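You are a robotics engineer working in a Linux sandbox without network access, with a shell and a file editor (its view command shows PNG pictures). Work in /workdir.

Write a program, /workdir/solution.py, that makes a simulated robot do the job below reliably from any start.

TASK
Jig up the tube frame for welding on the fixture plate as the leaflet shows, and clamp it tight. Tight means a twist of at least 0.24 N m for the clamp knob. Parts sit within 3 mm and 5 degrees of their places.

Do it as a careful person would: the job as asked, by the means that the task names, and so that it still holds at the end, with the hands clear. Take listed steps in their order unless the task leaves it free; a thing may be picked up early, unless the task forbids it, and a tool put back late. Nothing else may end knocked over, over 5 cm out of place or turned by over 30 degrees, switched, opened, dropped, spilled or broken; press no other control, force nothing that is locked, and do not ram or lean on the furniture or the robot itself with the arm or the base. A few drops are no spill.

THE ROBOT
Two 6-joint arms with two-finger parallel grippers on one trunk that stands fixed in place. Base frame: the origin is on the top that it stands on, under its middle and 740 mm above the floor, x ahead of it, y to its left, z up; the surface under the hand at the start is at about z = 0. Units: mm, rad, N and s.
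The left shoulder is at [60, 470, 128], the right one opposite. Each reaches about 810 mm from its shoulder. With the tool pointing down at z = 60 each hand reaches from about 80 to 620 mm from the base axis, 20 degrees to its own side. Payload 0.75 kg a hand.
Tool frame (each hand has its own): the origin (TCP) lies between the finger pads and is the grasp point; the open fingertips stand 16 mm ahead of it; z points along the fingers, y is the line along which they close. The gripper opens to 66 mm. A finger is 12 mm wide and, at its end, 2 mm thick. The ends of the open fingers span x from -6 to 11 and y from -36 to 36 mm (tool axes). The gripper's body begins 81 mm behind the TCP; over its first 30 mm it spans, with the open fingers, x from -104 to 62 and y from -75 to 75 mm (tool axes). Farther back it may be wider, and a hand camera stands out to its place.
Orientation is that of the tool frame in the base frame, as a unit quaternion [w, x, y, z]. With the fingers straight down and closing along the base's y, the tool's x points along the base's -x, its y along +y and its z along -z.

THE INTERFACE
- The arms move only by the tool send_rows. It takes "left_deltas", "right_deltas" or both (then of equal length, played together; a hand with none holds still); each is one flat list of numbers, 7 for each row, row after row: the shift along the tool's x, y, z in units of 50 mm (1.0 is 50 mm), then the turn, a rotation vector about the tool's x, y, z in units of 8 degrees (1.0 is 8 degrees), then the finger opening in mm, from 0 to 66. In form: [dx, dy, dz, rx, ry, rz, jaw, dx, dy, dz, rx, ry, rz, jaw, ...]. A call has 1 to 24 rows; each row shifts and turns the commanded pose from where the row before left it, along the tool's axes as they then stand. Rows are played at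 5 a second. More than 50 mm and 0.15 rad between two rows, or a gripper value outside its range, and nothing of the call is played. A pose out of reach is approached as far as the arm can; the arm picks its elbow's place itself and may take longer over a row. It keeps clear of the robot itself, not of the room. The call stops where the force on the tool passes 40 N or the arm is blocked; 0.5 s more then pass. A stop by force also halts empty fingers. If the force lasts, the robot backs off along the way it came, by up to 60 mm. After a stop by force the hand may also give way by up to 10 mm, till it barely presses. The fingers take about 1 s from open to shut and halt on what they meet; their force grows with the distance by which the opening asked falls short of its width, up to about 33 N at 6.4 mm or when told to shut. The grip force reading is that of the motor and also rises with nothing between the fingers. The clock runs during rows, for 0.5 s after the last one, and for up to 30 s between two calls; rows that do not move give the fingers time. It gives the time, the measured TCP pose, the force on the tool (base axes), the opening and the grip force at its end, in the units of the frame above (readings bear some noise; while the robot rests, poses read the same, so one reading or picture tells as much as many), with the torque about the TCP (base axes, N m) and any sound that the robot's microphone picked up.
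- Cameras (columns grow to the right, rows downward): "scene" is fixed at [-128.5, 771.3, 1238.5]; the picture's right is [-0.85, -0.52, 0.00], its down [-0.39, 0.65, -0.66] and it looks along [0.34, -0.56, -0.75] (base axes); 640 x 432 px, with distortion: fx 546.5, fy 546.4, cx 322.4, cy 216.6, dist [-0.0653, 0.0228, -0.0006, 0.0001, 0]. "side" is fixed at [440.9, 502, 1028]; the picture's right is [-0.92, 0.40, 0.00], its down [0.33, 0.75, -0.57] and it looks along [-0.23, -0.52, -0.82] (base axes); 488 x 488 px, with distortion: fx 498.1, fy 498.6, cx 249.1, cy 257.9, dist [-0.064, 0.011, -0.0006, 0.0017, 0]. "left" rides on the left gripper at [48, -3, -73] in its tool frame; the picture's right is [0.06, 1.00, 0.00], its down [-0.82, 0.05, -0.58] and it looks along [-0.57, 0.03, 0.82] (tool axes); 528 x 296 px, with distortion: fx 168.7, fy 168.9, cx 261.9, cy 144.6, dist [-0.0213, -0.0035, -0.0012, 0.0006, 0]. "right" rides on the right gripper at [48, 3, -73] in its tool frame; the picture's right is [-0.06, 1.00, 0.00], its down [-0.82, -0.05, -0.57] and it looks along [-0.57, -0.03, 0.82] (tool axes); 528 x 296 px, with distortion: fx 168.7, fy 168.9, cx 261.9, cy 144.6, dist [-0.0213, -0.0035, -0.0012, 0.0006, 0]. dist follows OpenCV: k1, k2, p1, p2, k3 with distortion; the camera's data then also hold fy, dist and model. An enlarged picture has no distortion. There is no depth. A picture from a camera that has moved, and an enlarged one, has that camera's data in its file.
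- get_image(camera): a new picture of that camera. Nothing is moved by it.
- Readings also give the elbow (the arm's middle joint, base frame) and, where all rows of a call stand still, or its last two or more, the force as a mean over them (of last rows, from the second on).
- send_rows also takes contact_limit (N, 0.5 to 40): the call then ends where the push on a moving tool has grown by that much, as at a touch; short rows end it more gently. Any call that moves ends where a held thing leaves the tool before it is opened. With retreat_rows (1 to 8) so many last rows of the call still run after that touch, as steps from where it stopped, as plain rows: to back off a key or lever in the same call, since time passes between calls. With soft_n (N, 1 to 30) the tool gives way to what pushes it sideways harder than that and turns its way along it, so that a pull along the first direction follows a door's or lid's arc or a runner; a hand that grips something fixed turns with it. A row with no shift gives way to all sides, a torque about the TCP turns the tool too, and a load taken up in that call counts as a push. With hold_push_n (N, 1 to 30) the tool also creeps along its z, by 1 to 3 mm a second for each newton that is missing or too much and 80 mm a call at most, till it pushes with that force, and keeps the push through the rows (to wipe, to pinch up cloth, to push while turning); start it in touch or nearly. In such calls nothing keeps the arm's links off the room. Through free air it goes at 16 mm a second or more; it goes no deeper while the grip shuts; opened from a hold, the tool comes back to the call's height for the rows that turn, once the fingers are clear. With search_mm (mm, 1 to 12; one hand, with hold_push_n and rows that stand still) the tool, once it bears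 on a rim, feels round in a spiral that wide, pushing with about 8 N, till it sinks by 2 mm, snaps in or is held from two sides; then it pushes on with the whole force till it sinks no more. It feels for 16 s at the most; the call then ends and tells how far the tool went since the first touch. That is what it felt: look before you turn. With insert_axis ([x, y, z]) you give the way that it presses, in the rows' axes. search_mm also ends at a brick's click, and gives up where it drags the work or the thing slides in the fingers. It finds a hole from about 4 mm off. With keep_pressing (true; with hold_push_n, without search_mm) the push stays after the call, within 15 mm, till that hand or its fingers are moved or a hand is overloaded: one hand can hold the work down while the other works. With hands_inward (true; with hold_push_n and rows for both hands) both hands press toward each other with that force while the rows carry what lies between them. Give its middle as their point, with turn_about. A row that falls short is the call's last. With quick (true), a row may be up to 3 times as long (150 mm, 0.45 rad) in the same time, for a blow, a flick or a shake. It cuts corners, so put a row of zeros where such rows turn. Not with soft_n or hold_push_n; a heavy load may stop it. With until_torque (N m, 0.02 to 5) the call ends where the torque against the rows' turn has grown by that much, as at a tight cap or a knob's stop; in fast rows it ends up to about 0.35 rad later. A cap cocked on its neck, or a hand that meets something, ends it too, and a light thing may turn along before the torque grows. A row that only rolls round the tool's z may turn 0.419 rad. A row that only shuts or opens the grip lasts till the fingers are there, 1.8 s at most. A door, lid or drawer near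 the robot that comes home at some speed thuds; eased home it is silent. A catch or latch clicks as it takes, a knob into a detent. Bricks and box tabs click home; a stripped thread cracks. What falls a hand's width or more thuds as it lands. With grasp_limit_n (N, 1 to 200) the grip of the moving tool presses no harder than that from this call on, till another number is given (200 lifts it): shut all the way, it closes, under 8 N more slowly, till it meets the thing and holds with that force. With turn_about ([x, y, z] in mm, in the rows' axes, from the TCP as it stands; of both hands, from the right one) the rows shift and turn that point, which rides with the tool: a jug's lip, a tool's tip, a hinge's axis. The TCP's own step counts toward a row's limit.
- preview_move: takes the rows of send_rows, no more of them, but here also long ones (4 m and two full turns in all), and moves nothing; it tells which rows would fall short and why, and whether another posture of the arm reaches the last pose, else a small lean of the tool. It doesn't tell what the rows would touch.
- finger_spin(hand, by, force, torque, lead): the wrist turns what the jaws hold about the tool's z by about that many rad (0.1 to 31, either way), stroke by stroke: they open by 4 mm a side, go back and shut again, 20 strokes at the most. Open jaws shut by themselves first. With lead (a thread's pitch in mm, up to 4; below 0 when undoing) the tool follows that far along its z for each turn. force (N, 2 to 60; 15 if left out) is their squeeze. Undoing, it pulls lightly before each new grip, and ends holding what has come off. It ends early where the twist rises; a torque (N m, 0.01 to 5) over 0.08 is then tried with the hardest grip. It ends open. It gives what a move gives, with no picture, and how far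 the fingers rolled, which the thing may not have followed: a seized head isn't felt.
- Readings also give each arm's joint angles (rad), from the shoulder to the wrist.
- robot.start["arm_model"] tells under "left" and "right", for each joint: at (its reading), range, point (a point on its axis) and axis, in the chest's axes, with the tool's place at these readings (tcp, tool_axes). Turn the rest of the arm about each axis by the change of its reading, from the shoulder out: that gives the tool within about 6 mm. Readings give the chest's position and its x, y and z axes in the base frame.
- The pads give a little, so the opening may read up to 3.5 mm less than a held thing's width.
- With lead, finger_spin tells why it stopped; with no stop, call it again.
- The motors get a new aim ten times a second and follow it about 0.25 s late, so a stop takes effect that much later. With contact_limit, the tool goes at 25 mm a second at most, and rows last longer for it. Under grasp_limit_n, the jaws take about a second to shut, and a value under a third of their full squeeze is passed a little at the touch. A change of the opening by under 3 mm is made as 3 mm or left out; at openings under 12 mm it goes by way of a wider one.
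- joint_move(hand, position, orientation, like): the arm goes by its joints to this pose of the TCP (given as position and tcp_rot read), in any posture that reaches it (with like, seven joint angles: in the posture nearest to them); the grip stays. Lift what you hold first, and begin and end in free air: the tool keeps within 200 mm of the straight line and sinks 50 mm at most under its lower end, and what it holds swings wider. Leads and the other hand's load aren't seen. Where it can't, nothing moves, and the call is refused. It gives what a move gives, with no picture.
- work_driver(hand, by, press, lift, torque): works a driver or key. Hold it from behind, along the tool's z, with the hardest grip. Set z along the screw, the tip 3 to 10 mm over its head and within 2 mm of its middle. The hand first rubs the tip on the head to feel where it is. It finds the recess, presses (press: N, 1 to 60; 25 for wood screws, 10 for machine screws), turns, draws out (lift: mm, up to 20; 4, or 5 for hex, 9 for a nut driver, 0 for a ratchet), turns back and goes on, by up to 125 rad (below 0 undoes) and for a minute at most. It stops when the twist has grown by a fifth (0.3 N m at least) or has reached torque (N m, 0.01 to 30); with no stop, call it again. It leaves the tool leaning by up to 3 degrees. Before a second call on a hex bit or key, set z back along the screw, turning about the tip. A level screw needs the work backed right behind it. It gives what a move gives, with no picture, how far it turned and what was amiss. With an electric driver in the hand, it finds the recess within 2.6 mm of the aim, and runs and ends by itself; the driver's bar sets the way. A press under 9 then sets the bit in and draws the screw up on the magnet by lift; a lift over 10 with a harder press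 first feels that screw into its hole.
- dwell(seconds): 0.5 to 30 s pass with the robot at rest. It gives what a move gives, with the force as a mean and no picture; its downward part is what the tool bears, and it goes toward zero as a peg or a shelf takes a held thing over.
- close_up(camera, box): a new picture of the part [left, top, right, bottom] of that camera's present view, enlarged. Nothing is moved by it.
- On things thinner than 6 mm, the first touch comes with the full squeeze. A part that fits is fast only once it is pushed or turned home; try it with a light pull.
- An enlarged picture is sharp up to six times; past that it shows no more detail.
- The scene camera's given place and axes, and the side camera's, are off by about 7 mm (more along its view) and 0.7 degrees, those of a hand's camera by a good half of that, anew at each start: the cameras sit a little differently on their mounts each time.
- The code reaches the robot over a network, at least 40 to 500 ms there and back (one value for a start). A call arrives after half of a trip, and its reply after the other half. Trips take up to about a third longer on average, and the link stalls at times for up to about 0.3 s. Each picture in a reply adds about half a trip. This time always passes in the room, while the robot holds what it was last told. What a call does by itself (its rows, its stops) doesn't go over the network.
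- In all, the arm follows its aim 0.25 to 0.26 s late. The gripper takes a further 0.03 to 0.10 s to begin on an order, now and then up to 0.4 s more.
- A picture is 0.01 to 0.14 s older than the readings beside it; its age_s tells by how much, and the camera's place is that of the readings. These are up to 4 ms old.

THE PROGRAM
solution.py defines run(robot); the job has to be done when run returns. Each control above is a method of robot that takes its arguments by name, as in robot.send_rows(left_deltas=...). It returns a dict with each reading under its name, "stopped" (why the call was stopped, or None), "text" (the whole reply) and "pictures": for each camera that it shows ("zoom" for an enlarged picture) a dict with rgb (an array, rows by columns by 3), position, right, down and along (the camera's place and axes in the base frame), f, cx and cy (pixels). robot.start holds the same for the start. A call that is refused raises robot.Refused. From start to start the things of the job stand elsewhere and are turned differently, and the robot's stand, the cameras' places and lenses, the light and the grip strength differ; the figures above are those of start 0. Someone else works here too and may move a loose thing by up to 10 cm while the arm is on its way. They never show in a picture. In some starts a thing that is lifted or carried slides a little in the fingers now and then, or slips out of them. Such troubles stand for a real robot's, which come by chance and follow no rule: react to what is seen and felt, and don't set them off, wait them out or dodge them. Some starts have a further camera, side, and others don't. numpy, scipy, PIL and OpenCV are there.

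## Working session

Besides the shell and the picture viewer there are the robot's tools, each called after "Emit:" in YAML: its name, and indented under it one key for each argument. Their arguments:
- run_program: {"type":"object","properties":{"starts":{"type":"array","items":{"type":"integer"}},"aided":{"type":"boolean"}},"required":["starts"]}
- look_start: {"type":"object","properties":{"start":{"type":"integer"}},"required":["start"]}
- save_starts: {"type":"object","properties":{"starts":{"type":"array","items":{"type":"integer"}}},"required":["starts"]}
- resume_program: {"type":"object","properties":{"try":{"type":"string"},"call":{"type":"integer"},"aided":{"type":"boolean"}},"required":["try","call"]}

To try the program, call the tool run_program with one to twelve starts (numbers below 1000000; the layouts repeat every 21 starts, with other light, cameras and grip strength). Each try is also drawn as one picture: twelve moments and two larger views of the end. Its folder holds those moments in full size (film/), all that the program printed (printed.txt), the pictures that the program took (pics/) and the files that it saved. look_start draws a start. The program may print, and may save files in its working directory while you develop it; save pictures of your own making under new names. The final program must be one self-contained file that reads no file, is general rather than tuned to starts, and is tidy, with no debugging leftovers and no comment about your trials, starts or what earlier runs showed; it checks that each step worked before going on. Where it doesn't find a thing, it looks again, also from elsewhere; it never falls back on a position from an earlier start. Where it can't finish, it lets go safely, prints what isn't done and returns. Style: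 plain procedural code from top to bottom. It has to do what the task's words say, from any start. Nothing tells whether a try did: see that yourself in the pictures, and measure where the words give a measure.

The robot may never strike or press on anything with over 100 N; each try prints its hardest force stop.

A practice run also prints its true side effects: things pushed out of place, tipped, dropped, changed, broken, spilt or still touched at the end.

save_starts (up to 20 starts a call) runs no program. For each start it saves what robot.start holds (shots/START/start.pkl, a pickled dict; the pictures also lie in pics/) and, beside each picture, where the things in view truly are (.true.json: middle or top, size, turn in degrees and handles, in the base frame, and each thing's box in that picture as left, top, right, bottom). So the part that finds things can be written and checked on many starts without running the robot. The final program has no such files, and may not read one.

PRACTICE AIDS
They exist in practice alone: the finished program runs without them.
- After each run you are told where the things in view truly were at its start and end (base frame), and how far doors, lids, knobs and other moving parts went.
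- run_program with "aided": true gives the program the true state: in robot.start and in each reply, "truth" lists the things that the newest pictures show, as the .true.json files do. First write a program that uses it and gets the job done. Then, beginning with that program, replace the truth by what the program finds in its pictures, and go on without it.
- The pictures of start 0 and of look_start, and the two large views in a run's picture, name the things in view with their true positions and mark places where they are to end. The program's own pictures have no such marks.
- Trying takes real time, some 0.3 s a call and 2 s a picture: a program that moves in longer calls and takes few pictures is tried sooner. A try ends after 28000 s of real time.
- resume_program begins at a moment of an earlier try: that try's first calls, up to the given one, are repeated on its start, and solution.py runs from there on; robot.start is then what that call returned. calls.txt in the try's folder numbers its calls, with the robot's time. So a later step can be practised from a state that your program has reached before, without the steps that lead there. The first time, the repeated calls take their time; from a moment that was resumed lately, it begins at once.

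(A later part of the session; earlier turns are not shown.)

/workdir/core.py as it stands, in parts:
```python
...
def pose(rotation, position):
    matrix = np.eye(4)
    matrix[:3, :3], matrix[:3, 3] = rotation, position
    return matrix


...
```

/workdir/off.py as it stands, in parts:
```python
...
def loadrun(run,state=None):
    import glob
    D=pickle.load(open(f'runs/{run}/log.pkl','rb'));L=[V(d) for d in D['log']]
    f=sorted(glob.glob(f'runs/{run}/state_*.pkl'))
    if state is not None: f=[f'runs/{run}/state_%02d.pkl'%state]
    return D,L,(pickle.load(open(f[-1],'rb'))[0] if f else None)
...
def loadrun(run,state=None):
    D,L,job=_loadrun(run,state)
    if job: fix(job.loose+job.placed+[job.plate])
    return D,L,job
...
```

View /workdir/runs/054_start52/film.png

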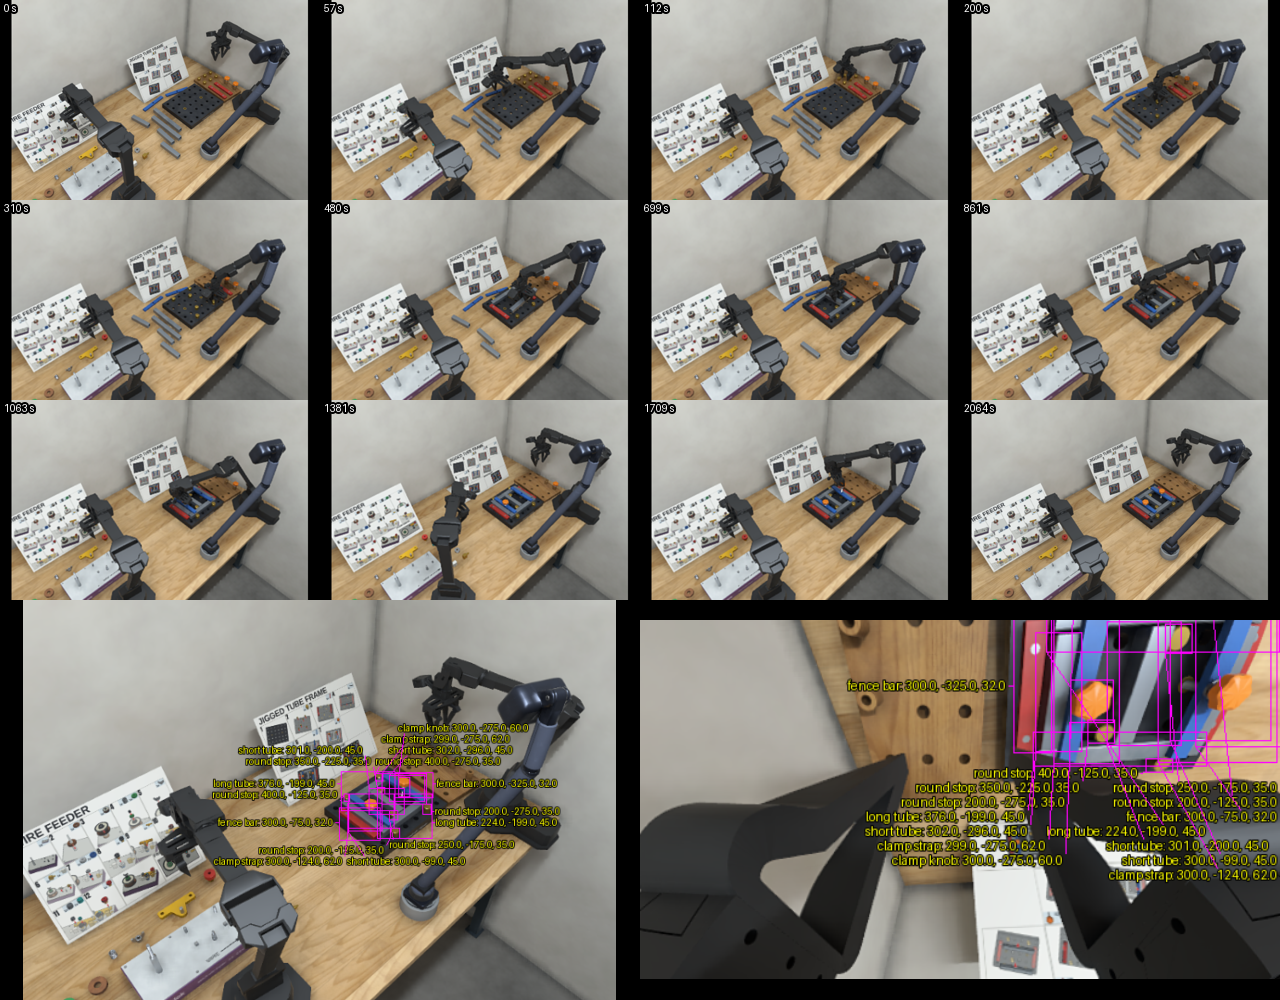

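```bash
cd /workdir && sed -n '323,520p' runs/054_start52/notes.txt | grep -v twist | cut -c1-175
```

```text
373 STATE 15 call 565
373 anchor from [-0.5 -3.6 -13.7 -30.1 34.0 1.4]
373 anchor to [-1.0 -2.6 -12.7 -28.1 32.0 1.2]
394 examine knob sh0.44 n55 #166
394 preview right [287.7 -510.8 79.3] -90 0.5 every row is in reach
399 grasp knob [0.4 -1.8 0.2 0.1 0.1 -0.1] 34.6 pitch 35 yaw -90
399 grip knob sh0.70 n73 #167 [0.0 0.2 -0.2 0.0 0.1 0.0] / 0.70 0.70
402 bring knob [-0.9 2.4 0.2 -0.9 2.4 0.2] -2.8
402 trim plate sh0.89 n39 #168 [-0.1 -0.0 0.2 -0.0 0.0 0.0]
402 grip knob sh0.83 n146 #169 [0.5 -0.1 -0.5 0.1 0.2 -0.2] / 0.83 0.94
402 strap knob sh0.96 n193 #169 [-0.3 0.2 -0.1 0.0 -0.0 0.1]
403 bring knob [0.3 1.3 -0.5 0.3 1.3 -0.5] 2.8
404 bring knob [4.0 -0.2 0.2 4.0 -0.2 0.2] -5.8
405 bring knob [-0.5 -0.5 -0.8 -0.5 -0.5 -0.8] 1.6
406 bring knob [0.5 0.8 1.3 0.5 0.8 1.3] 4.0
407 bring knob [1.5 0.4 1.4 1.5 0.4 1.4] 3.0
408 bring knob [0.2 2.1 1.4 0.2 2.1 1.4] 3.8
409 bring knob [1.6 1.6 1.0 1.6 1.6 1.0] 2.5
410 bring knob [-0.1 2.3 2.8 -0.1 2.3 2.8] 0.8
410 seated knob [-0.1 1.9 0.3 0.3 -0.0 0.2]
414 trim plate sh0.75 n74 #170 [0.1 -0.0 -0.0 -0.0 0.0 0.0]
414 measure knob sh0.67 n85 #171 [0.0 0.0 -0.4 0.0 -0.0 -0.3] [0.0 75.0 67.6]
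419 measure knob sh0.72 n87 #172 [-0.2 0.1 0.0 0.1 -0.0 -0.1] [-0.1 75.2 68.0]
424 measure knob sh0.72 n84 #173 [0.0 -0.2 -1.1 -0.0 -0.1 43.7] [-0.1 75.0 66.9]
429 measure knob sh0.76 n87 #174 [-0.2 -0.0 -1.0 0.1 -0.1 30.0] [-0.3 75.0 66.0]
434 measure knob sh0.68 n78 #175 [0.2 0.2 -1.3 0.0 -0.1 13.7] [-0.1 75.1 64.7]
439 measure knob sh0.73 n86 #176 [-0.0 -0.0 -1.0 -0.1 -0.1 0.7] [-0.2 75.1 63.6]
444 measure knob sh0.75 n87 #177 [0.0 -0.0 -0.9 0.1 -0.1 45.8] [-0.1 75.1 62.8]
453 anchor from [-0.8 -1.1 -10.4 -22.3 14.9 24.4]
453 anchor to [-0.8 -1.1 -10.0 -20.8 12.4 3.9]
453 STATE 16 call 680
453 anchor from [-0.8 -1.1 -10.0 -20.8 12.4 3.9]
453 anchor to [-0.4 -1.1 -9.6 -22.6 11.4 3.9]
475 pin knob sh0.27 n125 #197 [218.3 -508.8 58.5] [-1.6 0.1 57.0] 28.4
486 pin knob sh0.25 n116 #208 [219.6 -512.2 56.9] [-18.4 11.1 52.8] 147.0
494 FAIL knob no knob was found call 761
494 STATE 50 call 761
494 anchor from [-3.2 -2.3 -3.4 -1.5 8.7 5.4]
494 anchor to [-1.9 -1.3 -1.2 -1.5 6.7 5.5]
494 anchor from [-2.5 -1.0 -13.0 26.6 21.6 5.8]
494 anchor to [-1.6 -0.3 -12.0 26.6 21.6 5.8]
494 anchor from [-1.9 -1.3 -1.2 -1.5 6.7 5.5]
494 anchor to [-1.9 -1.2 -1.4 -1.5 6.7 5.5]
524 pin knob sh0.39 n172 #243 [213.8 -505.3 70.6] [-22.0 7.6 52.1] 57.6
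524 preview right [217.0 -502.9 80.2] 37 2.0 every row is in reach
524 preview right [217.0 -502.9 80.2] 37 2.0 every row is in reach
525 examine knob sh0.20 n39 #245
525 preview right [217.2 -503.7 81.8] 37 0.5 every row is in reach
530 grasp knob [-2.0 1.1 -2.8 0.3 -0.3 -0.6] 34.1 pitch 25 yaw 36
530 grip knob sh0.23 n40 #246 [-0.2 -0.4 0.1 0.0 -0.0 0.0] / 0.23 0.23
533 bring knob [0.3 -0.6 -1.1 0.3 -0.6 -1.1] 1.0
533 trim plate sh0.82 n91 #247 [0.5 -0.2 0.2 -0.1 -0.0 -0.0]
533 grip knob sh0.25 n44 #248 [-0.1 -0.5 -0.2 0.0 0.0 -0.0] / 0.25 0.35
533 strap knob sh0.99 n159 #248 [-0.1 0.2 -0.0 -0.0 0.0 0.0]
534 bring knob [-1.2 -1.7 -0.9 -1.2 -1.7 -0.9] 4.5
535 bring knob [0.9 0.8 0.7 0.9 0.8 0.7] -7.9
536 bring knob [-1.9 -1.4 1.0 -1.9 -1.4 1.0] 4.4
537 bring knob [-0.0 0.7 0.1 -0.0 0.7 0.1] -7.5
538 bring knob [-1.2 -0.9 -1.8 -1.2 -0.9 -1.8] 3.8
539 bring knob [0.1 1.6 -0.7 0.1 1.6 -0.7] 3.7
540 bring knob [0.0 0.5 0.2 0.0 0.5 0.2] 4.2
541 bring knob [1.4 0.0 0.4 1.4 0.0 0.4] 5.5
542 bring knob [1.4 0.2 0.2 1.4 0.2 0.2] 5.4
543 bring knob [2.4 -0.5 1.7 2.4 -0.5 1.7] 10.2
543 seated knob [2.0 -0.2 -0.8 -0.2 -0.3 0.2]
547 trim plate sh0.78 n90 #249 [0.2 -0.3 0.3 -0.1 -0.0 0.0]
547 measure knob sh0.31 n38 #250 [2.0 -1.9 -0.1 0.0 -0.3 -1.8] [2.2 -73.4 67.9]
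547 FAIL knob the knob does not sit call 857
547 STATE 51 call 857
547 anchor from [-4.0 -2.4 -13.9 -20.0 26.2 3.0]
547 anchor to [-3.1 -1.8 -11.6 -17.9 22.4 3.8]
547 anchor from [1.9 -3.0 -6.2 6.2 22.1 -8.1]
547 anchor to [-1.3 -0.5 -4.0 1.6 14.2 -2.2]
547 anchor from [-3.1 -1.8 -11.6 -17.9 22.4 3.8]
547 anchor to [-2.8 -1.5 -10.7 -15.2 21.8 4.0]
551 pin knob sh0.77 n372 #255 [300.2 -261.5 90.1] [-22.6 5.2 52.1] -100.9
552 examine knob sh0.62 n122 #257
556 grasp knob [-0.6 0.5 0.2 -0.2 0.1 -0.1] 33.8 pitch 35 yaw -115
556 grip knob sh0.71 n126 #258 [0.4 0.7 0.2 0.1 -0.0 -0.0] / 0.71 0.71
559 bring knob [-0.0 1.1 0.0 -0.0 1.1 0.0] -1.8
559 trim plate sh0.75 n9 #259 [-0.3 -0.3 0.1 -0.0 0.0 -0.0]
559 SLID knob sh0.77 n134 #260 [0.9 0.1 0.6 0.0 -1.8 -0.1] / 0.47 0.77
559 strap knob sh0.29 n44 #260 [0.4 -0.2 -0.0 -0.0 -0.0 -0.3]
560 bring knob [1.0 0.5 -2.0 1.0 0.5 -2.0] 6.0
561 bring knob [1.0 0.5 3.5 1.0 0.5 3.5] 12.8
562 anchor from [1.1 2.0 -17.0 -29.5 35.9 7.6]
562 anchor to [0.6 1.5 -15.6 -27.9 36.0 4.5]
563 bring knob [-1.6 -1.5 -1.6 -1.6 -1.5 -1.6] 3.6
563 trim plate sh0.77 n10 #261 [-0.2 -0.4 0.1 -0.0 0.0 0.0]
563 grip knob sh0.81 n143 #262 [-0.4 0.0 0.2 0.1 -0.0 -0.1] / 0.81 0.80
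563 strap knob sh0.36 n54 #262 [-0.1 -0.4 0.0 -0.0 0.0 -0.6]
564 bring knob [-0.7 0.0 -0.2 -0.7 0.0 -0.2] 3.4
565 bring knob [-0.4 0.0 3.7 -0.4 0.0 3.7] 22.6
566 anchor from [1.2 3.1 -14.2 -26.1 28.5 2.1]
566 anchor to [1.4 2.9 -12.1 -21.7 24.4 2.8]
567 bring knob [2.4 0.8 -0.4 2.4 0.8 -0.4] 2.8
567 trim plate sh0.92 n11 #263 [-0.5 -0.5 0.3 -0.0 0.0 0.0]
567 grip knob sh0.79 n139 #264 [-0.3 0.0 0.1 0.0 0.2 -0.0] / 0.79 0.78
567 strap knob sh0.31 n48 #264 [-0.2 -0.3 0.0 -0.0 0.0 -0.2]
568 bring knob [1.5 -0.0 -0.3 1.5 -0.0 -0.3] 4.0
569 bring knob [-1.1 -0.9 -2.4 -1.1 -0.9 -2.4] -5.7
570 bring knob [0.2 -0.5 0.4 0.2 -0.5 0.4] 2.9
571 bring knob [-0.0 -1.0 3.7 -0.0 -1.0 3.7] 17.7
572 anchor from [-0.9 2.1 -15.1 -29.6 31.7 4.2]
572 anchor to [-0.1 1.9 -14.4 -28.7 30.1 4.6]
573 bring knob [-1.0 -0.5 -0.8 -1.0 -0.5 -0.8] 2.9
573 trim plate sh0.88 n15 #265 [-0.4 -0.3 0.3 -0.0 0.0 -0.0]
573 grip knob sh0.81 n142 #266 [0.1 -0.2 -0.1 0.0 0.1 0.0] / 0.81 0.80
573 strap knob sh0.32 n48 #266 [0.0 0.3 0.0 -0.0 0.0 0.1]
574 bring knob [-0.9 0.3 -0.4 -0.9 0.3 -0.4] 2.8
575 bring knob [-0.9 0.1 3.4 -0.9 0.1 3.4] 19.9
576 anchor from [-0.8 2.4 -15.1 -26.2 27.2 2.4]
576 anchor to [0.1 2.3 -14.2 -23.6 26.5 2.4]
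577 bring knob [0.1 1.1 0.5 0.1 1.1 0.5] 3.6
577 trim plate sh0.93 n14 #267 [-0.3 -0.3 0.2 -0.0 0.0 0.0]
577 grip knob sh0.80 n140 #268 [0.1 0.1 -0.2 -0.0 0.1 0.1] / 0.80 0.79
577 strap knob sh0.30 n45 #268 [-0.0 0.0 0.0 -0.0 0.0 -0.2]
578 bring knob [0.3 -0.2 0.1 0.3 -0.2 0.1] 3.7
579 bring knob [0.2 -0.4 3.7 0.2 -0.4 3.7] 16.5
580 anchor from [1.7 1.6 -14.9 -25.7 29.8 4.8]
580 anchor to [1.3 1.3 -13.6 -24.9 27.2 2.6]
581 bring knob [0.3 -0.9 -0.4 0.3 -0.9 -0.4] 2.7
581 trim plate sh0.93 n13 #269 [-0.4 -0.3 0.2 -0.0 0.0 0.0]
581 grip knob sh0.77 n137 #270 [-0.1 -0.2 0.1 0.0 -0.0 0.1] / 0.77 0.76
581 strap knob sh0.34 n50 #270 [0.0 -0.0 0.0 -0.0 0.0 0.0]
582 bring knob [-0.6 -0.8 -0.5 -0.6 -0.8 -0.5] 2.5
583 bring knob [-1.0 -0.5 3.7 -1.0 -0.5 3.7] 19.8
584 anchor from [0.2 1.8 -15.3 -23.2 30.0 4.2]
584 anchor to [0.2 1.8 -13.7 -23.2 30.0 4.2]
585 bring knob [-1.2 0.4 -0.0 -1.2 0.4 -0.0] 4.0
585 trim plate sh0.86 n18 #271 [-0.4 -0.2 0.3 -0.0 0.0 -0.0]
585 grip knob sh0.78 n138 #272 [0.1 -0.0 0.0 0.0 0.1 -0.0] / 0.78 0.79
585 strap knob sh0.33 n49 #272 [-0.1 -0.0 0.0 -0.0 0.0 -0.1]
586 bring knob [-1.5 0.6 0.1 -1.5 0.6 0.1] 4.2
587 bring knob [-0.4 0.4 -5.3 -0.4 0.4 -5.3] -6.1
588 bring knob [-0.2 -0.1 -0.3 -0.2 -0.1 -0.3] 2.0
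589 bring knob [-0.1 -0.2 3.6 -0.1 -0.2 3.6] 20.4
590 anchor from [1.9 3.0 -13.8 -27.5 30.1 4.9]
590 anchor to [1.6 2.5 -12.2 -23.2 26.8 3.4]
591 bring knob [0.5 -0.3 -1.3 0.5 -0.3 -1.3] 2.9
591 trim plate sh0.77 n10 #273 [-0.2 -0.6 0.2 -0.0 0.0 0.0]
591 grip knob sh0.77 n135 #274 [-0.1 0.5 0.2 0.0 0.1 0.0] / 0.77 0.76
591 strap knob sh0.38 n56 #274 [0.1 -0.3 0.0 -0.0 0.0 0.1]
592 bring knob [0.9 -0.3 -0.6 0.9 -0.3 -0.6] 3.5
593 bring knob [0.8 -0.6 3.4 0.8 -0.6 3.4] 18.8
594 anchor from [-1.2 1.4 -14.4 -27.5 28.8 4.9]
594 anchor to [-0.2 1.5 -12.7 -23.7 25.8 4.3]
594 FAIL knob the knob does not go into its place call 939
594 STATE 52 call 939
594 anchor from [-1.3 -0.5 -4.0 1.6 14.2 -2.2]
594 anchor to [-0.4 -0.1 -3.6 1.6 14.2 -2.2]
594 anchor from [-0.2 1.5 -12.7 -23.7 25.8 4.3]
594 anchor to [0.2 1.4 -12.1 -22.7 24.2 4.7]
596 bring knob [-2.8 -0.1 0.9 -2.8 -0.1 0.9] -0.1
597 bring knob [-3.8 3.2 2.1 -3.8 3.2 2.1] 4.6
601 trim plate sh0.96 n117 #276 [-0.0 -0.1 -0.2 -0.0 -0.0 0.0]
601 measure strap sh0.51 n98 #277 [-0.1 -4.9 0.6 0.0 0.2 -3.4] [-0.1 -79.9 35.6]
601 FAIL knob a strap has shifted call 953
601 STATE 53 call 953
601 anchor from [0.0 1.6 -8.1 -23.8 22.6 2.8]
601 anchor to [-0.2 1.2 -7.9 -23.7 20.6 0.9]
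601 anchor from [-0.4 -0.1 -3.6 1.6 14.2 -2.2]
601 anchor to [-0.4 -0.1 -3.6 1.6 14.2 -2.2]
601 anchor from [-0.2 1.2 -7.9 -23.7 20.6 0.9]
601 anchor to [-0.1 1.0 -8.0 -21.7 20.6 0.9]
605 pin strap sh0.91 n675 #282 [298.1 -267.7 62.2] [0.0 0.2 -57.0] -3.5
606 examine strap sh0.98 n345 #284
611 grasp strap [1.8 2.3 -0.8 -0.1 -0.0 -0.3] 21.9 pitch 42 yaw -4
611 grip strap sh0.98 n124 #285 [-0.2 -1.2 -0.2 -0.1 -0.1 0.2] / 0.98 0.98
614 bring strap [0.6 -0.2 -1.9 0.6 -0.3 -2.0] 1.2
614 trim plate sh0.76 n42 #286 [0.4 -0.2 -0.0 0.0 0.0 -0.0]
614 grip strap sh0.99 n118 #287 [-0.0 0.2 0.3 -0.0 0.0 0.1] / 0.99 0.97
615 bring strap [0.5 -0.5 -0.3 0.5 -1.3 -0.7] 0.9
616 bring strap [-1.9 -0.8 -5.0 -1.9 -1.0 -7.3] -8.5
617 bring strap [0.9 -0.9 -0.5 0.9 -0.6 -0.9] 1.9
618 bring strap [0.9 -0.5 2.4 0.9 -0.4 2.1] 9.1
618 seated strap [1.0 -0.5 -0.2 0.2 0.1 0.0]
622 trim plate sh0.91 n59 #288 [0.1 -0.2 -0.2 -0.0 -0.0 0.0]
622 measure strap sh0.98 n175 #289 [1.1 -0.3 -0.3 0.1 0.0 0.1] [1.1 -75.3 34.7]
623 trim plate sh0.92 n104 #290 [0.0 -0.3 -0.2 -0.0 -0.0 -0.0]
623 measure strap sh1.00 n184 #291 [1.3 -0.3 -0.6 -0.0 -0.1 0.0] [1.3 -75.3 34.4]
623 anchor from [1.0 0.9 -6.0 -18.2 23.3 1.1]
623 anchor to [0.6 0.5 -6.4 -18.2 23.3 1.1]
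627 pin knob sh0.78 n423 #295 [212.2 30.9 19.5] [-53.5 14.6 13.3] 49.7
628 examine knob sh0.85 n175 #297
632 grasp knob [0.7 -0.1 -0.1 0.6 -0.3 0.1] 33.8 pitch 35 yaw -0
632 grip knob sh0.73 n125 #298 [0.3 -0.8 -0.1 -0.0 0.3 0.0] / 0.73 0.73
635 bring knob [0.4 0.7 1.4 0.4 0.7 1.4] 3.7
635 trim plate sh0.40 n2 #299 [0.1 0.2 0.0 0.0 -0.0 0.0]
635 grip knob sh0.83 n144 #300 [-0.0 0.1 0.2 -0.1 -0.0 0.1] / 0.83 0.83
635 strap knob sh0.97 n113 #300 [0.1 -0.2 0.0 -0.0 -0.0 -0.1]
636 bring knob [-2.4 1.5 -1.4 -2.4 1.5 -1.4] -0.8
637 bring knob [-0.7 -0.5 -1.1 -0.7 -0.5 -1.1] -7.1
638 bring knob [-0.3 -1.4 1.2 -0.3 -1.4 1.2] 4.6
639 bring knob [-0.8 0.8 0.3 -0.8 0.8 0.3] -5.8
640 bring knob [-0.2 -0.4 0.2 -0.2 -0.4 0.2] 4.0
```

```bash
cd /workdir && cat show.py off.py | head -90; cat src/e_spot.py
```

```text
import pickle,sys,numpy as np
from PIL import Image, ImageDraw
def sheet(ims,names,out='v/a.png',cols=3,scale=1.2):
    ims=[Image.fromarray(np.uint8(i)) for i in ims]
    ims=[i.resize((int(i.width*scale),int(i.height*scale)),Image.LANCZOS) for i in ims]
    w=max(i.width for i in ims);h=max(i.height for i in ims)
    W=Image.new('RGB',(w*min(cols,len(ims)),h*((len(ims)+cols-1)//cols)));d=ImageDraw.Draw(W)
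    for k,i in enumerate(ims):
        W.paste(i,((k%cols)*w,(k//cols)*h));d.text(((k%cols)*w+3,(k//cols)*h+3),str(names[k]),fill=(255,255,0))
    W.save(out)
if __name__=='__main__':
    L=pickle.load(open(f'runs/{sys.argv[1]}/log.pkl','rb'))['log']
    idx=eval('np.r_['+sys.argv[2]+']')
    sheet([L[i]['image'] for i in idx],[f"{i} {L[i]['name']}" for i in idx],cols=int(sys.argv[3]) if len(sys.argv)>3 else 3,scale=float(sys.argv[4]) if len(sys.argv)>4 else 1.2)
import pickle,sys,time
from core import *
from show import sheet
np.set_printoptions(suppress=True,linewidth=200,precision=2)
def V(d,old=False):
    v=SimpleNamespace(**d);v.image=(v.image.astype(np.float32)/255)**2.2
    if old: v.middle=v.middle-.5
    return v
def rgb(v): return np.uint8(np.round(np.clip(v.image,0,1)**(1/2.2)*255))
def d6(T): return six_of(T)*[1,1,1,57.3,57.3,57.3]
def draw(v,items,s=2,fingers=False):
    im=cv2.resize(rgb(v),None,fx=s,fy=s,interpolation=cv2.INTER_CUBIC)
    if fingers:
        H,W=v.image.shape[:2];g=np.stack(np.meshgrid(np.arange(0,W,3),np.arange(0,H,3)),-1).reshape(-1,2)
        K=np.array([[v.focal[0],0,v.middle[0]],[0,v.focal[1],v.middle[1]],[0,0,1]])
        n=cv2.undistortPoints(g[:,None].astype(float),K,v.lens)[:,0]
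        ok=visible(v,carry(v.pose,np.c_[n,np.ones(len(n))]*300),[])
        for u in g[~ok]: im[u[1]*s,u[0]*s]=(255,0,255)
    for pts,col in items:
        for u in (project(v,pts)+.5)*s-.5 if len(pts) else []:
            if np.isfinite(u).all() and abs(u).max()<1e4: cv2.circle(im,(int(u[0]*16),int(u[1]*16)),14,col,-1,cv2.LINE_AA,4)
    return im
def model(v,kind,T,others=(),col=(0,255,0)):
    return carry(T,edges_in_view(v,kind,T,others)[:,:3]),col
def calib007(run,verbose=False):
    D=pickle.load(open(f'runs/{run}/log.pkl','rb'));arm=make_arm(SimpleNamespace(start=D['extra']),'right')
    L=[V(d,True) for d in D['log'] if d['name']!='scene']
    v=locate_view(arm,L[0]);P=spot_plate(v);plate=thing('plate',shift(*P[:2,3],PLATE_TOP)@turn(z=heading(P)))
    sight_plate(arm,plate,v,P,doubt=3)
    for v in L[1:20]:
        t=time.time();locate_view(arm,v);ok=sight_plate(arm,plate,v,plate.pose,doubt=12)
        if verbose: print(v.name,ok,d6(inverse(plate.pose)@v.pose@arm.sightings[-1][2]),round(time.time()-t,2))
    x,y,z,yaw=arm.calibration[STAND];plate.pose=inverse(nudge([x,y,0,0,0,yaw]))@plate.pose;arm.calibration[STAND]=[0,0,z,0]
    for v in L: locate_view(arm,v)
    return D,arm,plate,L
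KIND={'round stop':'stop','fence bar':'fence','clamp strap':'strap','clamp knob':'knob','long tube':'long tube','short tube':'short tube'}
def truth_things(T):
    T=T['things'] if isinstance(T,dict) else T
    return [thing(KIND[t['name']],shift(*t['centre'][:2],t['foot_top_z'][1])@turn(z=t['yaw']+(90 if t['name']=='fence bar' else 0))) for t in T if t['name'] in KIND]
def load(run): return pickle.load(open(f'v/{run}.pkl','rb'))
def load010(s):
    D=pickle.load(open(f'runs/010_start{s}/log.pkl','rb'));arms={n:make_arm(SimpleNamespace(start=D['extra']),n) for n in ('right','left')}
    for n in arms: arms[n].calibration=D['more'][n].copy()
    x,y,z,yaw=arms['right'].calibration[STAND];G=inverse(nudge([x,y,0,0,0,yaw]));plate=thing('plate',G@D['more']['plate'])
    for a in arms.values(): a.trim=G
    L=[V(d) for d in D['log']]
    for v in L: locate_view(arms[v.arm],v)
    for n,a in arms.items():
        c=[]
        for v in L:
            if v.arm==n and v.name[:3]=='cal':
                p=carry(plate.pose,[(x,y,0) for x in range(-75,76,50) for y in range(-100,101,50)]);p=p[visible(v,p,[])]
                if len(p): c+=list(np.log(sample(cv2.blur(v.image,(7,7)),project(v,p)[None])[0]))
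        c=np.array(c);a.white=np.median(c-c[:,1:2],axis=0)
    for v in L: v.white=arms[v.arm].white
    return D,arms,plate,L,truth_things(D['extra']['truth'])
def loadrun(run,state=None):
    import glob
    D=pickle.load(open(f'runs/{run}/log.pkl','rb'));L=[V(d) for d in D['log']]
    f=sorted(glob.glob(f'runs/{run}/state_*.pkl'))
    if state is not None: f=[f'runs/{run}/state_%02d.pkl'%state]
    return D,L,(pickle.load(open(f[-1],'rb'))[0] if f else None)
def fits(L,idx,cols=3,scale=.5,s=2):
    sheet([draw(L[i],[model(L[i],a,T) for a,T in getattr(L[i],'fits',[])],s=s) for i in idx],[f'{i} {L[i].name} c{L[i].call}' for i in idx],cols=cols,scale=scale)
def track(L,name,near,tol=15):
    last=None
    for i,v in enumerate(L):
        for t in getattr(v,'truth',None) or []:
            if t['name']==name and np.hypot(t['centre'][0]-near[0],t['centre'][1]-near[1])<tol:
                c=(t['centre'],t['yaw'],t['tilt'])
                if c!=last: print('#%d c%d'%(i,v.call),v.name,*c)
                last=c
def to_mine(job): return job.plate.pose@inverse(shift(300,-200,32))
def fix(things):
    for t in things: t.solids=SHAPES[t.kind].solids
    return things


# ---------------------------------------------------------------- spotting the parts

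# Half length, half width and the height of the top where each kind of part is laid out.
SIZES = {"stop": (12, 12, 40), "fence": (75, 12, 33), "long tube": (112, 12.5, 25), "short tube": (62, 12.5, 25),
         "strap": (85, 11, 10), "knob": (18, 18, 75)}
TUBES = ("long tube", "short tube")
ROUND = ("stop", "knob")


def likeness(colours, white, kind):
    """How well each pixel has the colour of this kind of thing, from 0 to 1."""
    red, green, blue = np.moveaxis(np.log(colours + 0.002) - white, -1, 0)
    warm, yellow = red - green, green - blue
    if kind == "stop":
        margin = np.minimum(yellow - warm - 0.72, 0.9 - warm)
    elif kind == "knob":
        margin = np.minimum(warm - 0.95 + 0.5 * (colours[..., 0] > 0.93), yellow - 1.2)
    elif kind == "fence":
        margin = warm - yellow - 0.5
    elif kind == "strap":
        margin = -np.maximum(warm, yellow) - 0.4
    else:
        margin = np.minimum(0.22 + 0.35 * (colours.max(-1) > 0.85) - np.abs(warm), 0.33 - np.abs(yellow))
    return np.clip(0.5 + margin / 0.2, 0, 1)


def template(kind):
    """Points on a part's top, and four groups of points just outside it."""
    length, width, _ = SIZES[kind]
    if kind in ROUND:
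        core = np.r_[circle(0.3 * width, 0, count=4), circle(0.72 * width, 0, count=8)]
        return core[:, :3], circle(width + 7, 0, count=24)[:, :3].reshape(4, 6, 3)
    core = np.array([(x, y, 0) for x in np.linspace(5 - length, length - 5, 10) for y in (-5, 5)])
    sides = [[(x, side * (width + 7), 0) for x in np.linspace(8 - length, length - 8, 6)] for side in (-1, 1)]
    ends = [[(side * (length + 8), y, 0) for y in np.linspace(-5, 5, 6)] for side in (-1, 1)]
    return core, np.array(sides + ends)


def spot(view, kind, middle, reach, others, z=None):
    """Scored poses at which a part of this kind may lie, within reach of a point."""
    length, _, laid_out = SIZES[kind]
    z = laid_out if z is None else z
    corner = np.asarray(middle[:2]) - reach - length - 12
    top, seen = from_above(view, corner, np.full(2, 2 * (reach + length + 12)), z, 2, others)
    like, bright = likeness(top, view.white, kind), np.log(top[..., 1] + 0.002)
    if kind in TUBES and seen.any():
        like *= bright > np.median(bright[seen]) - 1.3
    layers = cv2.GaussianBlur(np.dstack([like * seen, bright * seen, seen]).astype(np.float32), (0, 0), 1.2)
    stride = 1 if kind in ROUND else 2
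    stands_out = np.maximum(like - cv2.blur(like, (30, 30)), bright - cv2.blur(bright, (30, 30)))
    cells = stride * np.argwhere(((layers[..., 0] > 0.6) & (stands_out > 0.15))[::stride, ::stride])
    cells = cells[np.linalg.norm(corner + 2 * cells - middle[:2], axis=1) < reach][:30000]
    if not len(cells):
        return []
    core, outside = template(kind)
    yaws = [0] if kind in ROUND else np.arange(-90, 90, 3)
    scores = []
    for yaw in yaws:
        inner, outer = [sample(layers, cells[:, None, ::-1] + carry(turn(z=yaw), points.reshape(-1, 3))[:, 1::-1] / 2)
                        for points in (core, outside)]
        inner, outer = inner.mean(1), outer.reshape(-1, 4, 6, 3)
        colour, shown = inner[:, 0] / (inner[:, 2] + 1e-3), outer[..., 2].mean(2)
        contrast = colour[:, None] - outer[..., 0].mean(2) / (shown + 1e-3)
        if kind in TUBES and z > PLATE_TOP + 10:
            around = np.where(outer[..., 2] > 0.5, outer[..., 1] / (outer[..., 2] + 1e-3), -9).max(2)
            contrast = np.maximum(contrast, 1.5 * ((inner[:, 1] / (inner[:, 2] + 1e-3))[:, None] - around))
        contrast = np.clip(contrast, 0, 1) * shown + 0.3 * (1 - shown)
        scores.append(colour ** 2 * inner[:, 2] * (0.7 * contrast.mean(1) + 0.3 * contrast.min(1)))
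    best, score = np.argmax(scores, axis=0), np.max(scores, axis=0)
    return strongest([thing(kind, shift(*(corner + 2 * cells[k]), z) @ turn(z=yaws[best[k]]), score[k])
                      for k in np.argsort(-score)[:400] if score[k] > 0.3])


def overlap(first, second):
    """Whether two parts, seen from above, take up the same place."""
    points = carry(inverse(second.pose) @ first.pose, template(first.kind)[0])
    return (np.abs(points[:, :2]) < SIZES[second.kind][:2]).all(1).mean() > 0.15


def strongest(things):
    """Of findings that are rivals for one place, the best."""
    kept = []
    for found in sorted(things, key=lambda found: -found.score):
        if not any(alike(found, other) and overlap(found, other) for other in kept):
            kept.append(found)
    return kept


def without(things, part):
    return [other for other in things if other is not part]


def alike(first, second):
    return first.kind == second.kind or first.kind in TUBES and second.kind in TUBES


def shows_colour(view, part, others):
    """How much of a part's top has its colour in this view, or None where most of the top is hidden."""
    points = carry(part.pose, template(part.kind)[0])
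    seen = visible(view, points, others)
    if seen.mean() < 0.6:
        return None
    return likeness(sample(view.image, project(view, points[seen])[None]), view.white, part.kind).mean()


def note(job, view, middle, reach, kinds=tuple(SIZES)):
    """Bring the list of loose parts up to date with what this view shows round a point."""
    screens = job.placed + [job.plate] + [job.astray] * bool(job.astray)
    for part in list(job.loose):
        colour = shows_colour(view, part, screens)
        if colour is not None and np.linalg.norm(part.pose[:2, 3] - view.pose[:2, 3]) < 260 and colour < 0.4:
            job.loose = without(job.loose, part)
    for kind in sorted(kinds, key=lambda kind: -SIZES[kind][2]):
        knobs = [part for part in job.loose if part.kind == "knob" and kind == "stop"]
        found = spot(view, kind, middle, reach, screens + knobs)
        sure = 0.6 if kind in TUBES else 0.5
        job.loose = strongest(job.loose + [part for part in found if part.score > sure and on_bench(job, kind, part.pose[:3, 3])])


def on_bench(job, kind, point):
    x, y = point[:2]
    clear_of_robot = min(np.hypot(x - arm.points[0][0], y - arm.points[0][1]) for arm in (job.left, job.right)) > 140
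    return clear_of_robot and 60 < x < 620 and from_wall(job.right, point) > 0 and y < (330 if kind in TUBES else 200)


def rack_under(parts):
    """The rack as an obstacle, taken to reach a little beyond the parts that stand in it, and the sleeves of its knobs."""
    feet = [carry(part.pose, block(SIZES[part.kind][0] + 8, 22, 0, 1)) * [1, 1, 0]
            for part in parts if part.kind in ROUND + ("fence",)]
    middle = np.median([foot.mean(0) for foot in feet], axis=0) if feet else 0
    corners = [foot + [0, 0, z] for foot in feet if np.linalg.norm(foot.mean(0) - middle) < 200 for z in (0, RACK_TOP - 5)]
    board = [SimpleNamespace(pose=np.eye(4), solids=[solid_of(np.concatenate(corners))])] if corners else []
    return board + [thing("sleeve", part.pose) for part in parts if part.kind == "knob"]


def spot_wall(view):
    """The line on the right where the wood of the bench ends and the wall stands, as a pose whose x runs along it; or None."""
    corner = np.array([240.0, -680.0])
    top, seen = from_above(view, corner, (320, 160), 0, 2)
    yellow = np.minimum(np.log((top[..., 1] + 0.002) / (top[..., 2] + 0.002)) + view.white[2], 0.7)
    rise = ndimage.gaussian_filter(yellow, (4, 1.5), order=(0, 1)) * ndimage.minimum_filter(seen, (17, 11))
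    rows = np.flatnonzero(rise.max(1) > 0.03)
    if len(rows) < 20:
        return None
    x, y = (corner + 2 * np.c_[rows, rise[rows].argmax(1)]).T
    slope, offset = least_squares(lambda line: line[0] * (x - 400) + line[1] - y, [0, np.median(y)], loss="cauchy").x
    return shift(400, offset) @ turn(z=np.clip(np.degrees(slope), -2.5, 2.5))


def vantage(arm, point, yaw, pitch, height):
    """The pose from which the camera sees a strip through this point clear of the fingers, or None."""
    lean = np.radians(pitch)
    camera = shift(*point) @ turn(z=yaw) @ shift(-height * np.tan(np.radians(10) - lean), 0, height)
    goal = camera @ hand_pose((0, 0, 0), 0, pitch) @ shift(*-arm.mount[:3, 3])
    clear_of_wall = from_wall(arm, carry(goal, [(0, 0, 0), (0, 0, -100)])).min() > 85
    return goal if clear_of_wall and angles_for(arm, goal) is not None else None


# The strips of the bench, each with the arm that looks at it and the way its camera faces.
STRIPS = [("right", (470, -170), 0), ("right", (330, -530), 90), ("right", (330, -430), 90), ("right", (290, -10), 90),
          ("left", (300, 70), -90), ("left", (300, 180), -90), ("right", (130, -200), 0),
          ("right", (300, -300), 90), ("right", (300, -150), 90), ("left", (300, 280), -90),
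          ("left", (300, 125), -90), ("left", (300, 230), -90), ("left", (400, 120), 0), ("left", (220, 120), 0)]
```

```bash
cd /workdir && cat src/f_lost.py; cat src/c_parts.py
```

```text
# ---------------------------------------------------------------- looking for a part that may lie in any pose

# The tilt of a round part that lies on its side, and the height of its coloured body's middle then.
LYING = {"stop": (90, 12), "knob": (76, 17.5)}


def evidence(job, view, kind, point, reach, known):
    """How much each ray that passes near a point speaks for a part that is not among the known, laid onto the bench:
    one layer for its coloured body and, of a knob, one for its steel shaft."""
    eye = view.pose[:3, 3]
    half = min(1.5 * (reach + SIZES[kind][0] + 40), 400)
    grain = max(1, half / 150)
    corner = (eye + (point - eye) * eye[2] / (eye[2] - point[2]))[:2] - half
    (top, bare), (_, new), (_, off_plate) = [from_above(view, corner, (2 * half, 2 * half), 0, grain, screens) for screens in (
        known, [other for other in known if other.kind == kind], [job.plate])]
    like = likeness(top, view.white, kind)
    if kind in TUBES:
        bright, plate = np.log(top[..., 1] + 0.002), bare & ~off_plate
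        ground = np.where(plate, bright, np.median(bright[plate]) if plate.any() else 0)
        ground = cv2.resize(ndimage.median_filter(ground[::5, ::5], int(18 / grain)), bright.shape)
        like *= np.where(off_plate, bright > np.median(bright) - 1.3, np.clip(3 * (bright - ground) - 1, 0, 1))
        new = bare = bare & ~ndimage.maximum_filter(cv2.blur(like * bare, (int(70 / grain),) * 2) > 0.7, int(90 / grain))
    layers = [like * new - (1 - like) * (bare + 0.1) * (0.25 if kind == "stop" else 1)]
    if kind == "knob":
        steel = likeness(top, view.white, "short tube")
        layers.append(0.6 * bare * (steel - cv2.blur(steel, (int(40 / grain),) * 2)))
    return SimpleNamespace(eye=eye, corner=corner, grain=grain,
                           layers=[cv2.GaussianBlur(layer.astype(np.float32), (0, 0), 1) for layer in layers])


def agreement(maps, kind, guesses):
    """How much of the evidence a part would cover, for guesses at its middle, its turn and its tilt."""
    turns, total = Rotation.from_euler("ZY", guesses[:, 3:], degrees=True).as_matrix().swapaxes(1, 2), 0
    for seen in maps:
        for skin, layer in zip(SHAPES[kind].skins, seen.layers):
            rays = (skin[:, :3] - middle_of(kind)[:3, 3]) @ turns + guesses[:, None, :3] - seen.eye
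            stretch = -seen.eye[2] / rays[..., 2]
            areas = np.maximum(0, -(skin[:, 3:] @ turns * rays).sum(2)) / np.linalg.norm(rays, axis=2) * stretch ** 2
            cells = (seen.eye[:2] + rays[..., :2] * stretch[..., None] - seen.corner) / seen.grain
            total += (areas * sample(layer, cells[..., ::-1])).sum(1) / (np.linalg.norm(skin[:, 3:], axis=1).sum() / 4)
    return total / len(maps)


def middle_of(kind):
    """The middle of a part's coloured body, in the part's frame."""
    return shift(z=-(13 if kind == "knob" else SHOULDERS[kind]) / 2)


def posed(kind, middle, yaw, pitch, roll=0):
    return shift(*middle) @ turn(z=yaw) @ turn(y=pitch) @ turn(x=roll) @ inverse(middle_of(kind))


def rough_pose(job, views, kind, point, reach, known):
    """The middle, turn and tilt of a part that the colours show within reach of a point, or None.
    Random guesses are improved step by step."""
    random, maps = np.random.default_rng(0), [evidence(job, view, kind, point, reach, known) for view in views]
    middles = []
    for seen in maps:
        cells = random.permutation(np.argwhere(seen.layers[0] > 0.5).repeat(10, axis=0))[:9000]
        feet = np.c_[cells * seen.grain + seen.corner, np.zeros(len(cells))]
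        middles += [middle for middle in feet + (seen.eye - feet) * random.uniform(5, 75, (len(feet), 1)) / seen.eye[2]
                    if np.hypot(*(middle - point)[:2]) < reach and on_bench(job, kind, middle)]
    if not middles:
        return None
    middles = random.permutation(middles)[:3000]
    guesses = np.c_[middles, random.uniform(-90, 90, (len(middles), 2)) * [1, 2 * (kind in ROUND)]]
    scores = agreement(maps, kind, guesses)
    guesses, scores = guesses[np.argsort(-scores)[:40]], -np.sort(-scores)[:40]
    for size in np.geomspace(8, 0.5, 120):
        steps = random.normal(0, size, guesses.shape) * (random.random(guesses.shape) < 0.5)
        tried = guesses + steps * np.r_[1, 1, 1, np.full(2, 57 / SIZES[kind][0])]
        tried[:, 2] = np.clip(tried[:, 2], 4, 85)
        gained = agreement(maps, kind, tried)
        guesses[gained > scores], scores = tried[gained > scores], np.maximum(scores, gained)
    return guesses[scores.argmax()] if scores.max() > 0.2 else None


def merit(fit):
    """The edge points that a fit has found, less a part of those that it has missed."""
    return fit.count * (1 - 0.4 * (1 - fit.share) / (fit.share + 1e-6))


def exact_pose(job, views, kind, guess):
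    """The fit of a part's edges near a rough guess; of a round part, every direction is tried."""
    middle, (yaw, pitch) = guess[:3], guess[3:]
    if kind in ROUND:
        starts = [posed(kind, middle + [0, 0, up], 0, pitch) for pitch in (0, 180) for up in (0, -6, 6, 12)]
        starts += [posed(kind, middle + [0, 0, up], yaw, pitch + more) for up in (0, -4, -8, -12) for more in (-12, -6, 0, 6, 12)]
        starts += [posed(kind, middle, yaw, pitch) for pitch in (25, 52, LYING[kind][0], 120) for yaw in range(0, 360, 20)]
    else:
        starts = [posed(kind, middle + [0, 0, up], yaw, wrap(tilt, 180), roll) for tilt in (0, pitch) for up in (-4, 0, 4, 8)
                  for roll in range(0, {"fence": 360, "strap": 180}.get(kind, 1), 18)]
    others = standing_over(job, thing(kind, starts[0]))
    spread = np.array([4, 4, 4, 0.01 if kind in TUBES else 10, 10, 0.01 if kind == "stop" else 5])
    moves = [turn(z=spin) for spin in range(0, 60, 10)] if kind in ROUND else level_moves(8, 2, [0])
    about, coarse, fine = middle_of(kind), (5, 4, 3, 2, 1.2), (3, 2, 1.5, 1, 0.7, 0.6)
    fits = [fit_pose(views, kind, start if kind == "stop" else search_shift(views, kind, start, moves, others), spread, others,
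                     coarse, about=about) for start in starts]
    best = max((fit_pose(views, kind, fit.pose, spread, others, fine, about=about)
                for fit in sorted(fits, key=merit)[-10:]), key=merit)
    for jolt in np.random.default_rng(0).normal(0, 0.4, (40, 6)) * spread:
        start = best.pose @ about @ shift(*jolt[:3]) @ turn(*jolt[3:]) @ inverse(about)
        best = max(best, fit_pose(views, kind, start, spread, others, fine, about=about), key=merit)
    return best


def look_round(job, kind, guess):
    """Views from three sides of the place where a part is guessed to be."""
    point = guess[:3]
    arm, views = job.right if point[1] < 50 else job.left, []
    take_turn(job, arm)
    arm.trim = np.eye(4)
    yaws = [0] * (kind in ROUND) + [wrap(guess[3] + 60, 180) + 30 - back for back in (0, 180)] + [0, 90, -90]
    for yaw, (pitch, aside) in itertools.product(yaws, ((22, 0), (-15, 70), (-15, -70), (5, 90), (5, -90), (0, 0))):
        goal = vantage(arm, carry(shift(*point) @ turn(z=yaw), [0, aside, 0]), yaw, pitch, max(225 - point[2], 170))
        if goal is not None and len(views) < 3 and abs(yaw) < 150 and all(
                np.linalg.norm(miss(goal @ arm.mount, view.pose)[:3]) > 75 for view in views):
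            travel(job, arm, goal, OPEN)
            views.append(look_at(arm, point + (SIZES[kind][0] + 50) * circle(1, 0, count=8)[:, :3]))
    return views


def pin_down(job, kind, guess, known):
    """The part that closer looks find near a guess, or None."""
    for _ in range(2):
        views, point = look_round(job, kind, guess), guess[:3]
        guess = rough_pose(job, views, kind, point, 50 + SIZES[kind][0] / 2, known) if len(views) > 1 else None
        if guess is None:
            return None
        if np.linalg.norm(guess[:2] - point[:2]) < 25:
            break
    fit = exact_pose(job, views, kind, guess)
    place = fit.pose @ middle_of(kind)
    DEBUG("pin", kind, fit, views, place[:3, 3], place[2, :3] * 57, heading(place))
    if kind == "strap" and place[2, 2] < 0:
        place = place @ turn(x=180)
    if upright(place) and abs(place[2, 0]) * SIZES[kind][0] < 3:
        place = shift(*place[:3, 3]) @ turn(z=heading(place))
    sure = fit.share > (0.5 if kind in TUBES else 0.38) and fit.count > 90
    return thing(kind, place @ inverse(middle_of(kind))) if sure else None


def hunt(job, kind, near):
    """Seek a part that may lie anywhere and anyhow, first round the point where it was last."""
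    job.loose, job.astray = without(job.loose, job.astray), None
    name, across = ("right", 90) if near[1] < 50 else ("left", -90)
    mistaken = [thing("stop", job.plate.pose @ shift(*bush)) for bush in HOLES[BUSHES]]
    for name, point, yaw in [(name, near[:2], 0), (name, near[:2], across)] + strips_from(near):
        view = survey(job, getattr(job, name), point, yaw)
        for _ in range(3 if view else 0):
            guess = rough_pose(job, [view], kind, np.r_[point, 30], 300, job.loose + job.placed + mistaken)
            if guess is None:
                break
            part = pin_down(job, kind, guess, job.loose + job.placed)
            if part:
                job.astray = part
                note(job, view, np.array(point), 200, TUBES + ("strap",))
                job.loose.append(part)
                return part
            mistaken.append(thing(kind, posed(kind, guess[:3], *guess[3:])))
    raise Trouble("no %s was found" % kind)


# ---------------------------------------------------------------- the things of the job

PLATE_TOP, RACK_TOP = 32.0, 20.0
HOLES = np.array([(x, y, 0.0) for x in range(-100, 101, 50) for y in range(-125, 126, 50)])
BUSHES = (HOLES[:, 0] == 0) & (np.abs(HOLES[:, 1]) == 75)

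FINGER = [solid_of([(x, y, z) for back, front, thick, z in levels for x in (back, front) for y in (0, thick)])
          for levels in ([(-2, 11, 2, 16), (-22, 25, 22, -45)], [(-25, 29, 23, -42), (-25, 29, 26, -85)])]


def lobes(radius, z):
    """An outline of the knob's six-lobed head."""
    angle = (np.arange(48) + 0.5) * np.pi / 24
    points = [np.c_[np.cos(at), np.sin(at), 0 * at] * (radius * (1 + np.cos(6 * at) / 15))[:, None]
              for at in (angle, angle + 0.01)]
    ahead = points[1] - points[0]
    return np.c_[points[0] + [0, 0, z], ahead / np.linalg.norm(ahead, axis=1)[:, None]]


def shape_of(bodies, edges=(), cylinders=()):
    """A thing made of convex bodies, of which the first has the thing's own colour."""
    return SimpleNamespace(solids=[solid_of(body) for body in bodies], skins=[skin_of(body) for body in bodies[:2]],
                           edges=np.concatenate([np.zeros((0, 6)), *edges]), cylinders=cylinders)


def tube(half_length):
    """Only the edges of a tube's top are used, since its sides mirror the bench."""
    return shape_of([block(half_length, 12, -25, 0)], [rectangle(half_length, 12, 0)])


def bar(half_x, half_y, height, marks, pins=()):
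    corners = [segment((x, y, -height), (x, y, 0), 1.5) for x in (-half_x, half_x) for y in (-half_y, half_y)]
    edges = [rectangle(half_x, half_y, z) for z in (0, -height)] + corners + marks + [circle(7.9, -27, x, count=20) for x in pins]
    return shape_of([block(half_x, half_y, -height, 0)] + [drum(7.8, -27, -height, x) for x in pins], edges,
                    [(7.9, -26, -14, x) for x in pins])


# The origin of each thing is the middle of its top, and its x runs along its length.
SHAPES = {
    "plate": shape_of([block(125, 150, -PLATE_TOP, -1.2)],
                      [circle(9.5 if bush else 8.17, 0, x, y, 20) for (x, y, _), bush in zip(HOLES, BUSHES)]),
    "socket": shape_of([block(80, 20, -50, 0)]),
    "sleeve": shape_of([drum(10, -60, -30)]),
    "stop": shape_of([drum(11.9, -20, -1.5), drum(7.8, -33, -20)],
                     [circle(10.5, 0), circle(12, -1.5), circle(12, -20), circle(7.9, -33, count=20)],
                     [(12, -19, -2), (7.9, -33, -21)]),
    "fence": bar(75, 12, 13, [circle(5, 0, x, count=24) for x in (-50, 50)], (-50, 50)),
    "long tube": tube(112),
    "short tube": tube(62),
    "strap": bar(85, 11, 10, [circle(5.85, z) for z in (0, -10)]),
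    "knob": shape_of([np.r_[drum(13.9, -13, 0), drum(16.7, -13, -3)], np.r_[drum(4.6, -64.5, -27), drum(3.2, -67.7, -64)],
                      np.r_[drum(8, -24, -13), drum(10, -27, -24)]]
                     + [carry(turn(z=yaw), np.r_[drum(7, -13, -3, -12.1), drum(7, -13, -3, 12.1)]) for yaw in (0, 60, 120)],
                     [lobes(15.05, 0), lobes(18, -3), lobes(18, -13), circle(10.3, -27), circle(4.7, -64.6), circle(3.3, -67.8)],
                     [(4.85, -63, -30)]),
}


def thing(kind, place, score=1.0):
    return SimpleNamespace(kind=kind, pose=place, score=score, solids=SHAPES[kind].solids)
```

```bash
cd /workdir && cat > an60.py <<'E'
from off import *
D,L,job=loadrun('054_start52',0)
print([(p.kind,p.pose[:2,3].round(),round(p.score,2)) for p in job.loose if p.kind in ('knob','fence','stop')])
for i,v in enumerate(L[:34]): print(i,v.name,getattr(v,'arm',''),v.pose[:3,3].round(),end=' | ')
E
python3 an60.py; python3 - <<'E'
import sys;sys.path.insert(0,'/workdir')
import os;os.chdir('/workdir')
from off import *
D,L,job=loadrun('054_start52',0)
for i in list(range(178,200))+[243,245,246]: print(i,L[i].pose[:3,3].round(),end=' | ')
E
```

```text
[('stop', array([ 436., -456.]), np.float32(0.89)), ('stop', array([ 378., -510.]), np.float32(0.88)), ('fence', array([ 261., -447.]), np.float32(0.88)), ('stop', array([ 382., -452.]), np.float32(0.87)), ('stop', array([ 432., -512.]), np.float32(0.86)), ('stop', array([ 384., -396.]), np.float32(0.85)), ('stop', array([ 440., -400.]), np.float32(0.85)), ('fence', array([ 265., -391.]), np.float32(0.64)), ('knob', array([ 290., -514.]), np.float32(0.51))]
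0 leaflet  [-415.  729. 1129.] | 1  right [ 172. -214.  352.] | 2  right [ 231. -221.  234.] | 3  right [ 315. -222.  190.] | 4  right [ 323. -359.  162.] | 5  right [ 395. -311.  188.] | 6  right [ 268. -124.  187.] | 7  right [ 195. -255.  144.] | 8  right [ 296. -166.  173.] | 9  right [ 392. -451.  301.] | 10  right [ 425. -169.  273.] | 11  right [ 331. -530.  269.] | 12  right [ 333. -429.  272.] | 13  right [288. -58. 272.] | 14  left [277.  47. 244.] | 15  left [294.  34. 153.] | 16  left [208.  -1. 176.] | 17  left [355.  37. 160.] | 18  left [289.  30. 190.] | 19  left [190. -26. 176.] | 20  left [297.  68. 210.] | 21  left [295. 178. 268.] | 22 stop right [ 380. -443.  165.] | 23 stop right [ 380. -443.  165.] | 24 stop right [ 384. -441.  113.] | 25 stop right [ 393. -155.  152.] | 26 stop right [ 393. -155.  152.] | 27 stop right [ 394. -155.  174.] | 28 stop right [ 394. -155.  174.] | 29 stop right [ 440. -445.  166.] | 30 stop right [ 440. -445.  166.] | 31 stop right [ 438. -442.  113.] | 32 stop right [ 194. -160.  151.] | 33 stop right [ 193. -160.  151.] | 178 [ 304. -299.  273.] | 179 [ 301. -148.  275.] | 180 [ 332. -430.  272.] | 181 [ 133. -201.  271.] | 182 [ 424. -173.  273.] | 183 [289. -59. 274.] | 184 [ 328. -530.  273.] | 185 [299.  67. 211.] | 186 [299. 120. 266.] | 187 [223. 117. 268.] | 188 [406. 118. 215.] | 189 [296. 179. 269.] | 190 [293. 228. 272.] | 191 [296. 278. 272.] | 192 [ 300. -261.  273.] | 193 [ 113. -484.  229.] | 194 [ 190. -466.  226.] | 195 [ 200. -420.  241.] | 196 [ 120. -522.  240.] | 197 [ 301. -524.  239.] | 198 [ 296. -262.  271.] | 199 [ 300. -298.  267.] | 243 [ 136. -526.  256.] | 245 [ 178. -534.  208.] | 246 [ 178. -534.  153.] | 
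```

```bash
cd /workdir && python3 show.py 054_start52 11,12,184,195,196,197,243,244,245 3 0.9
```

```text
(no output)
```

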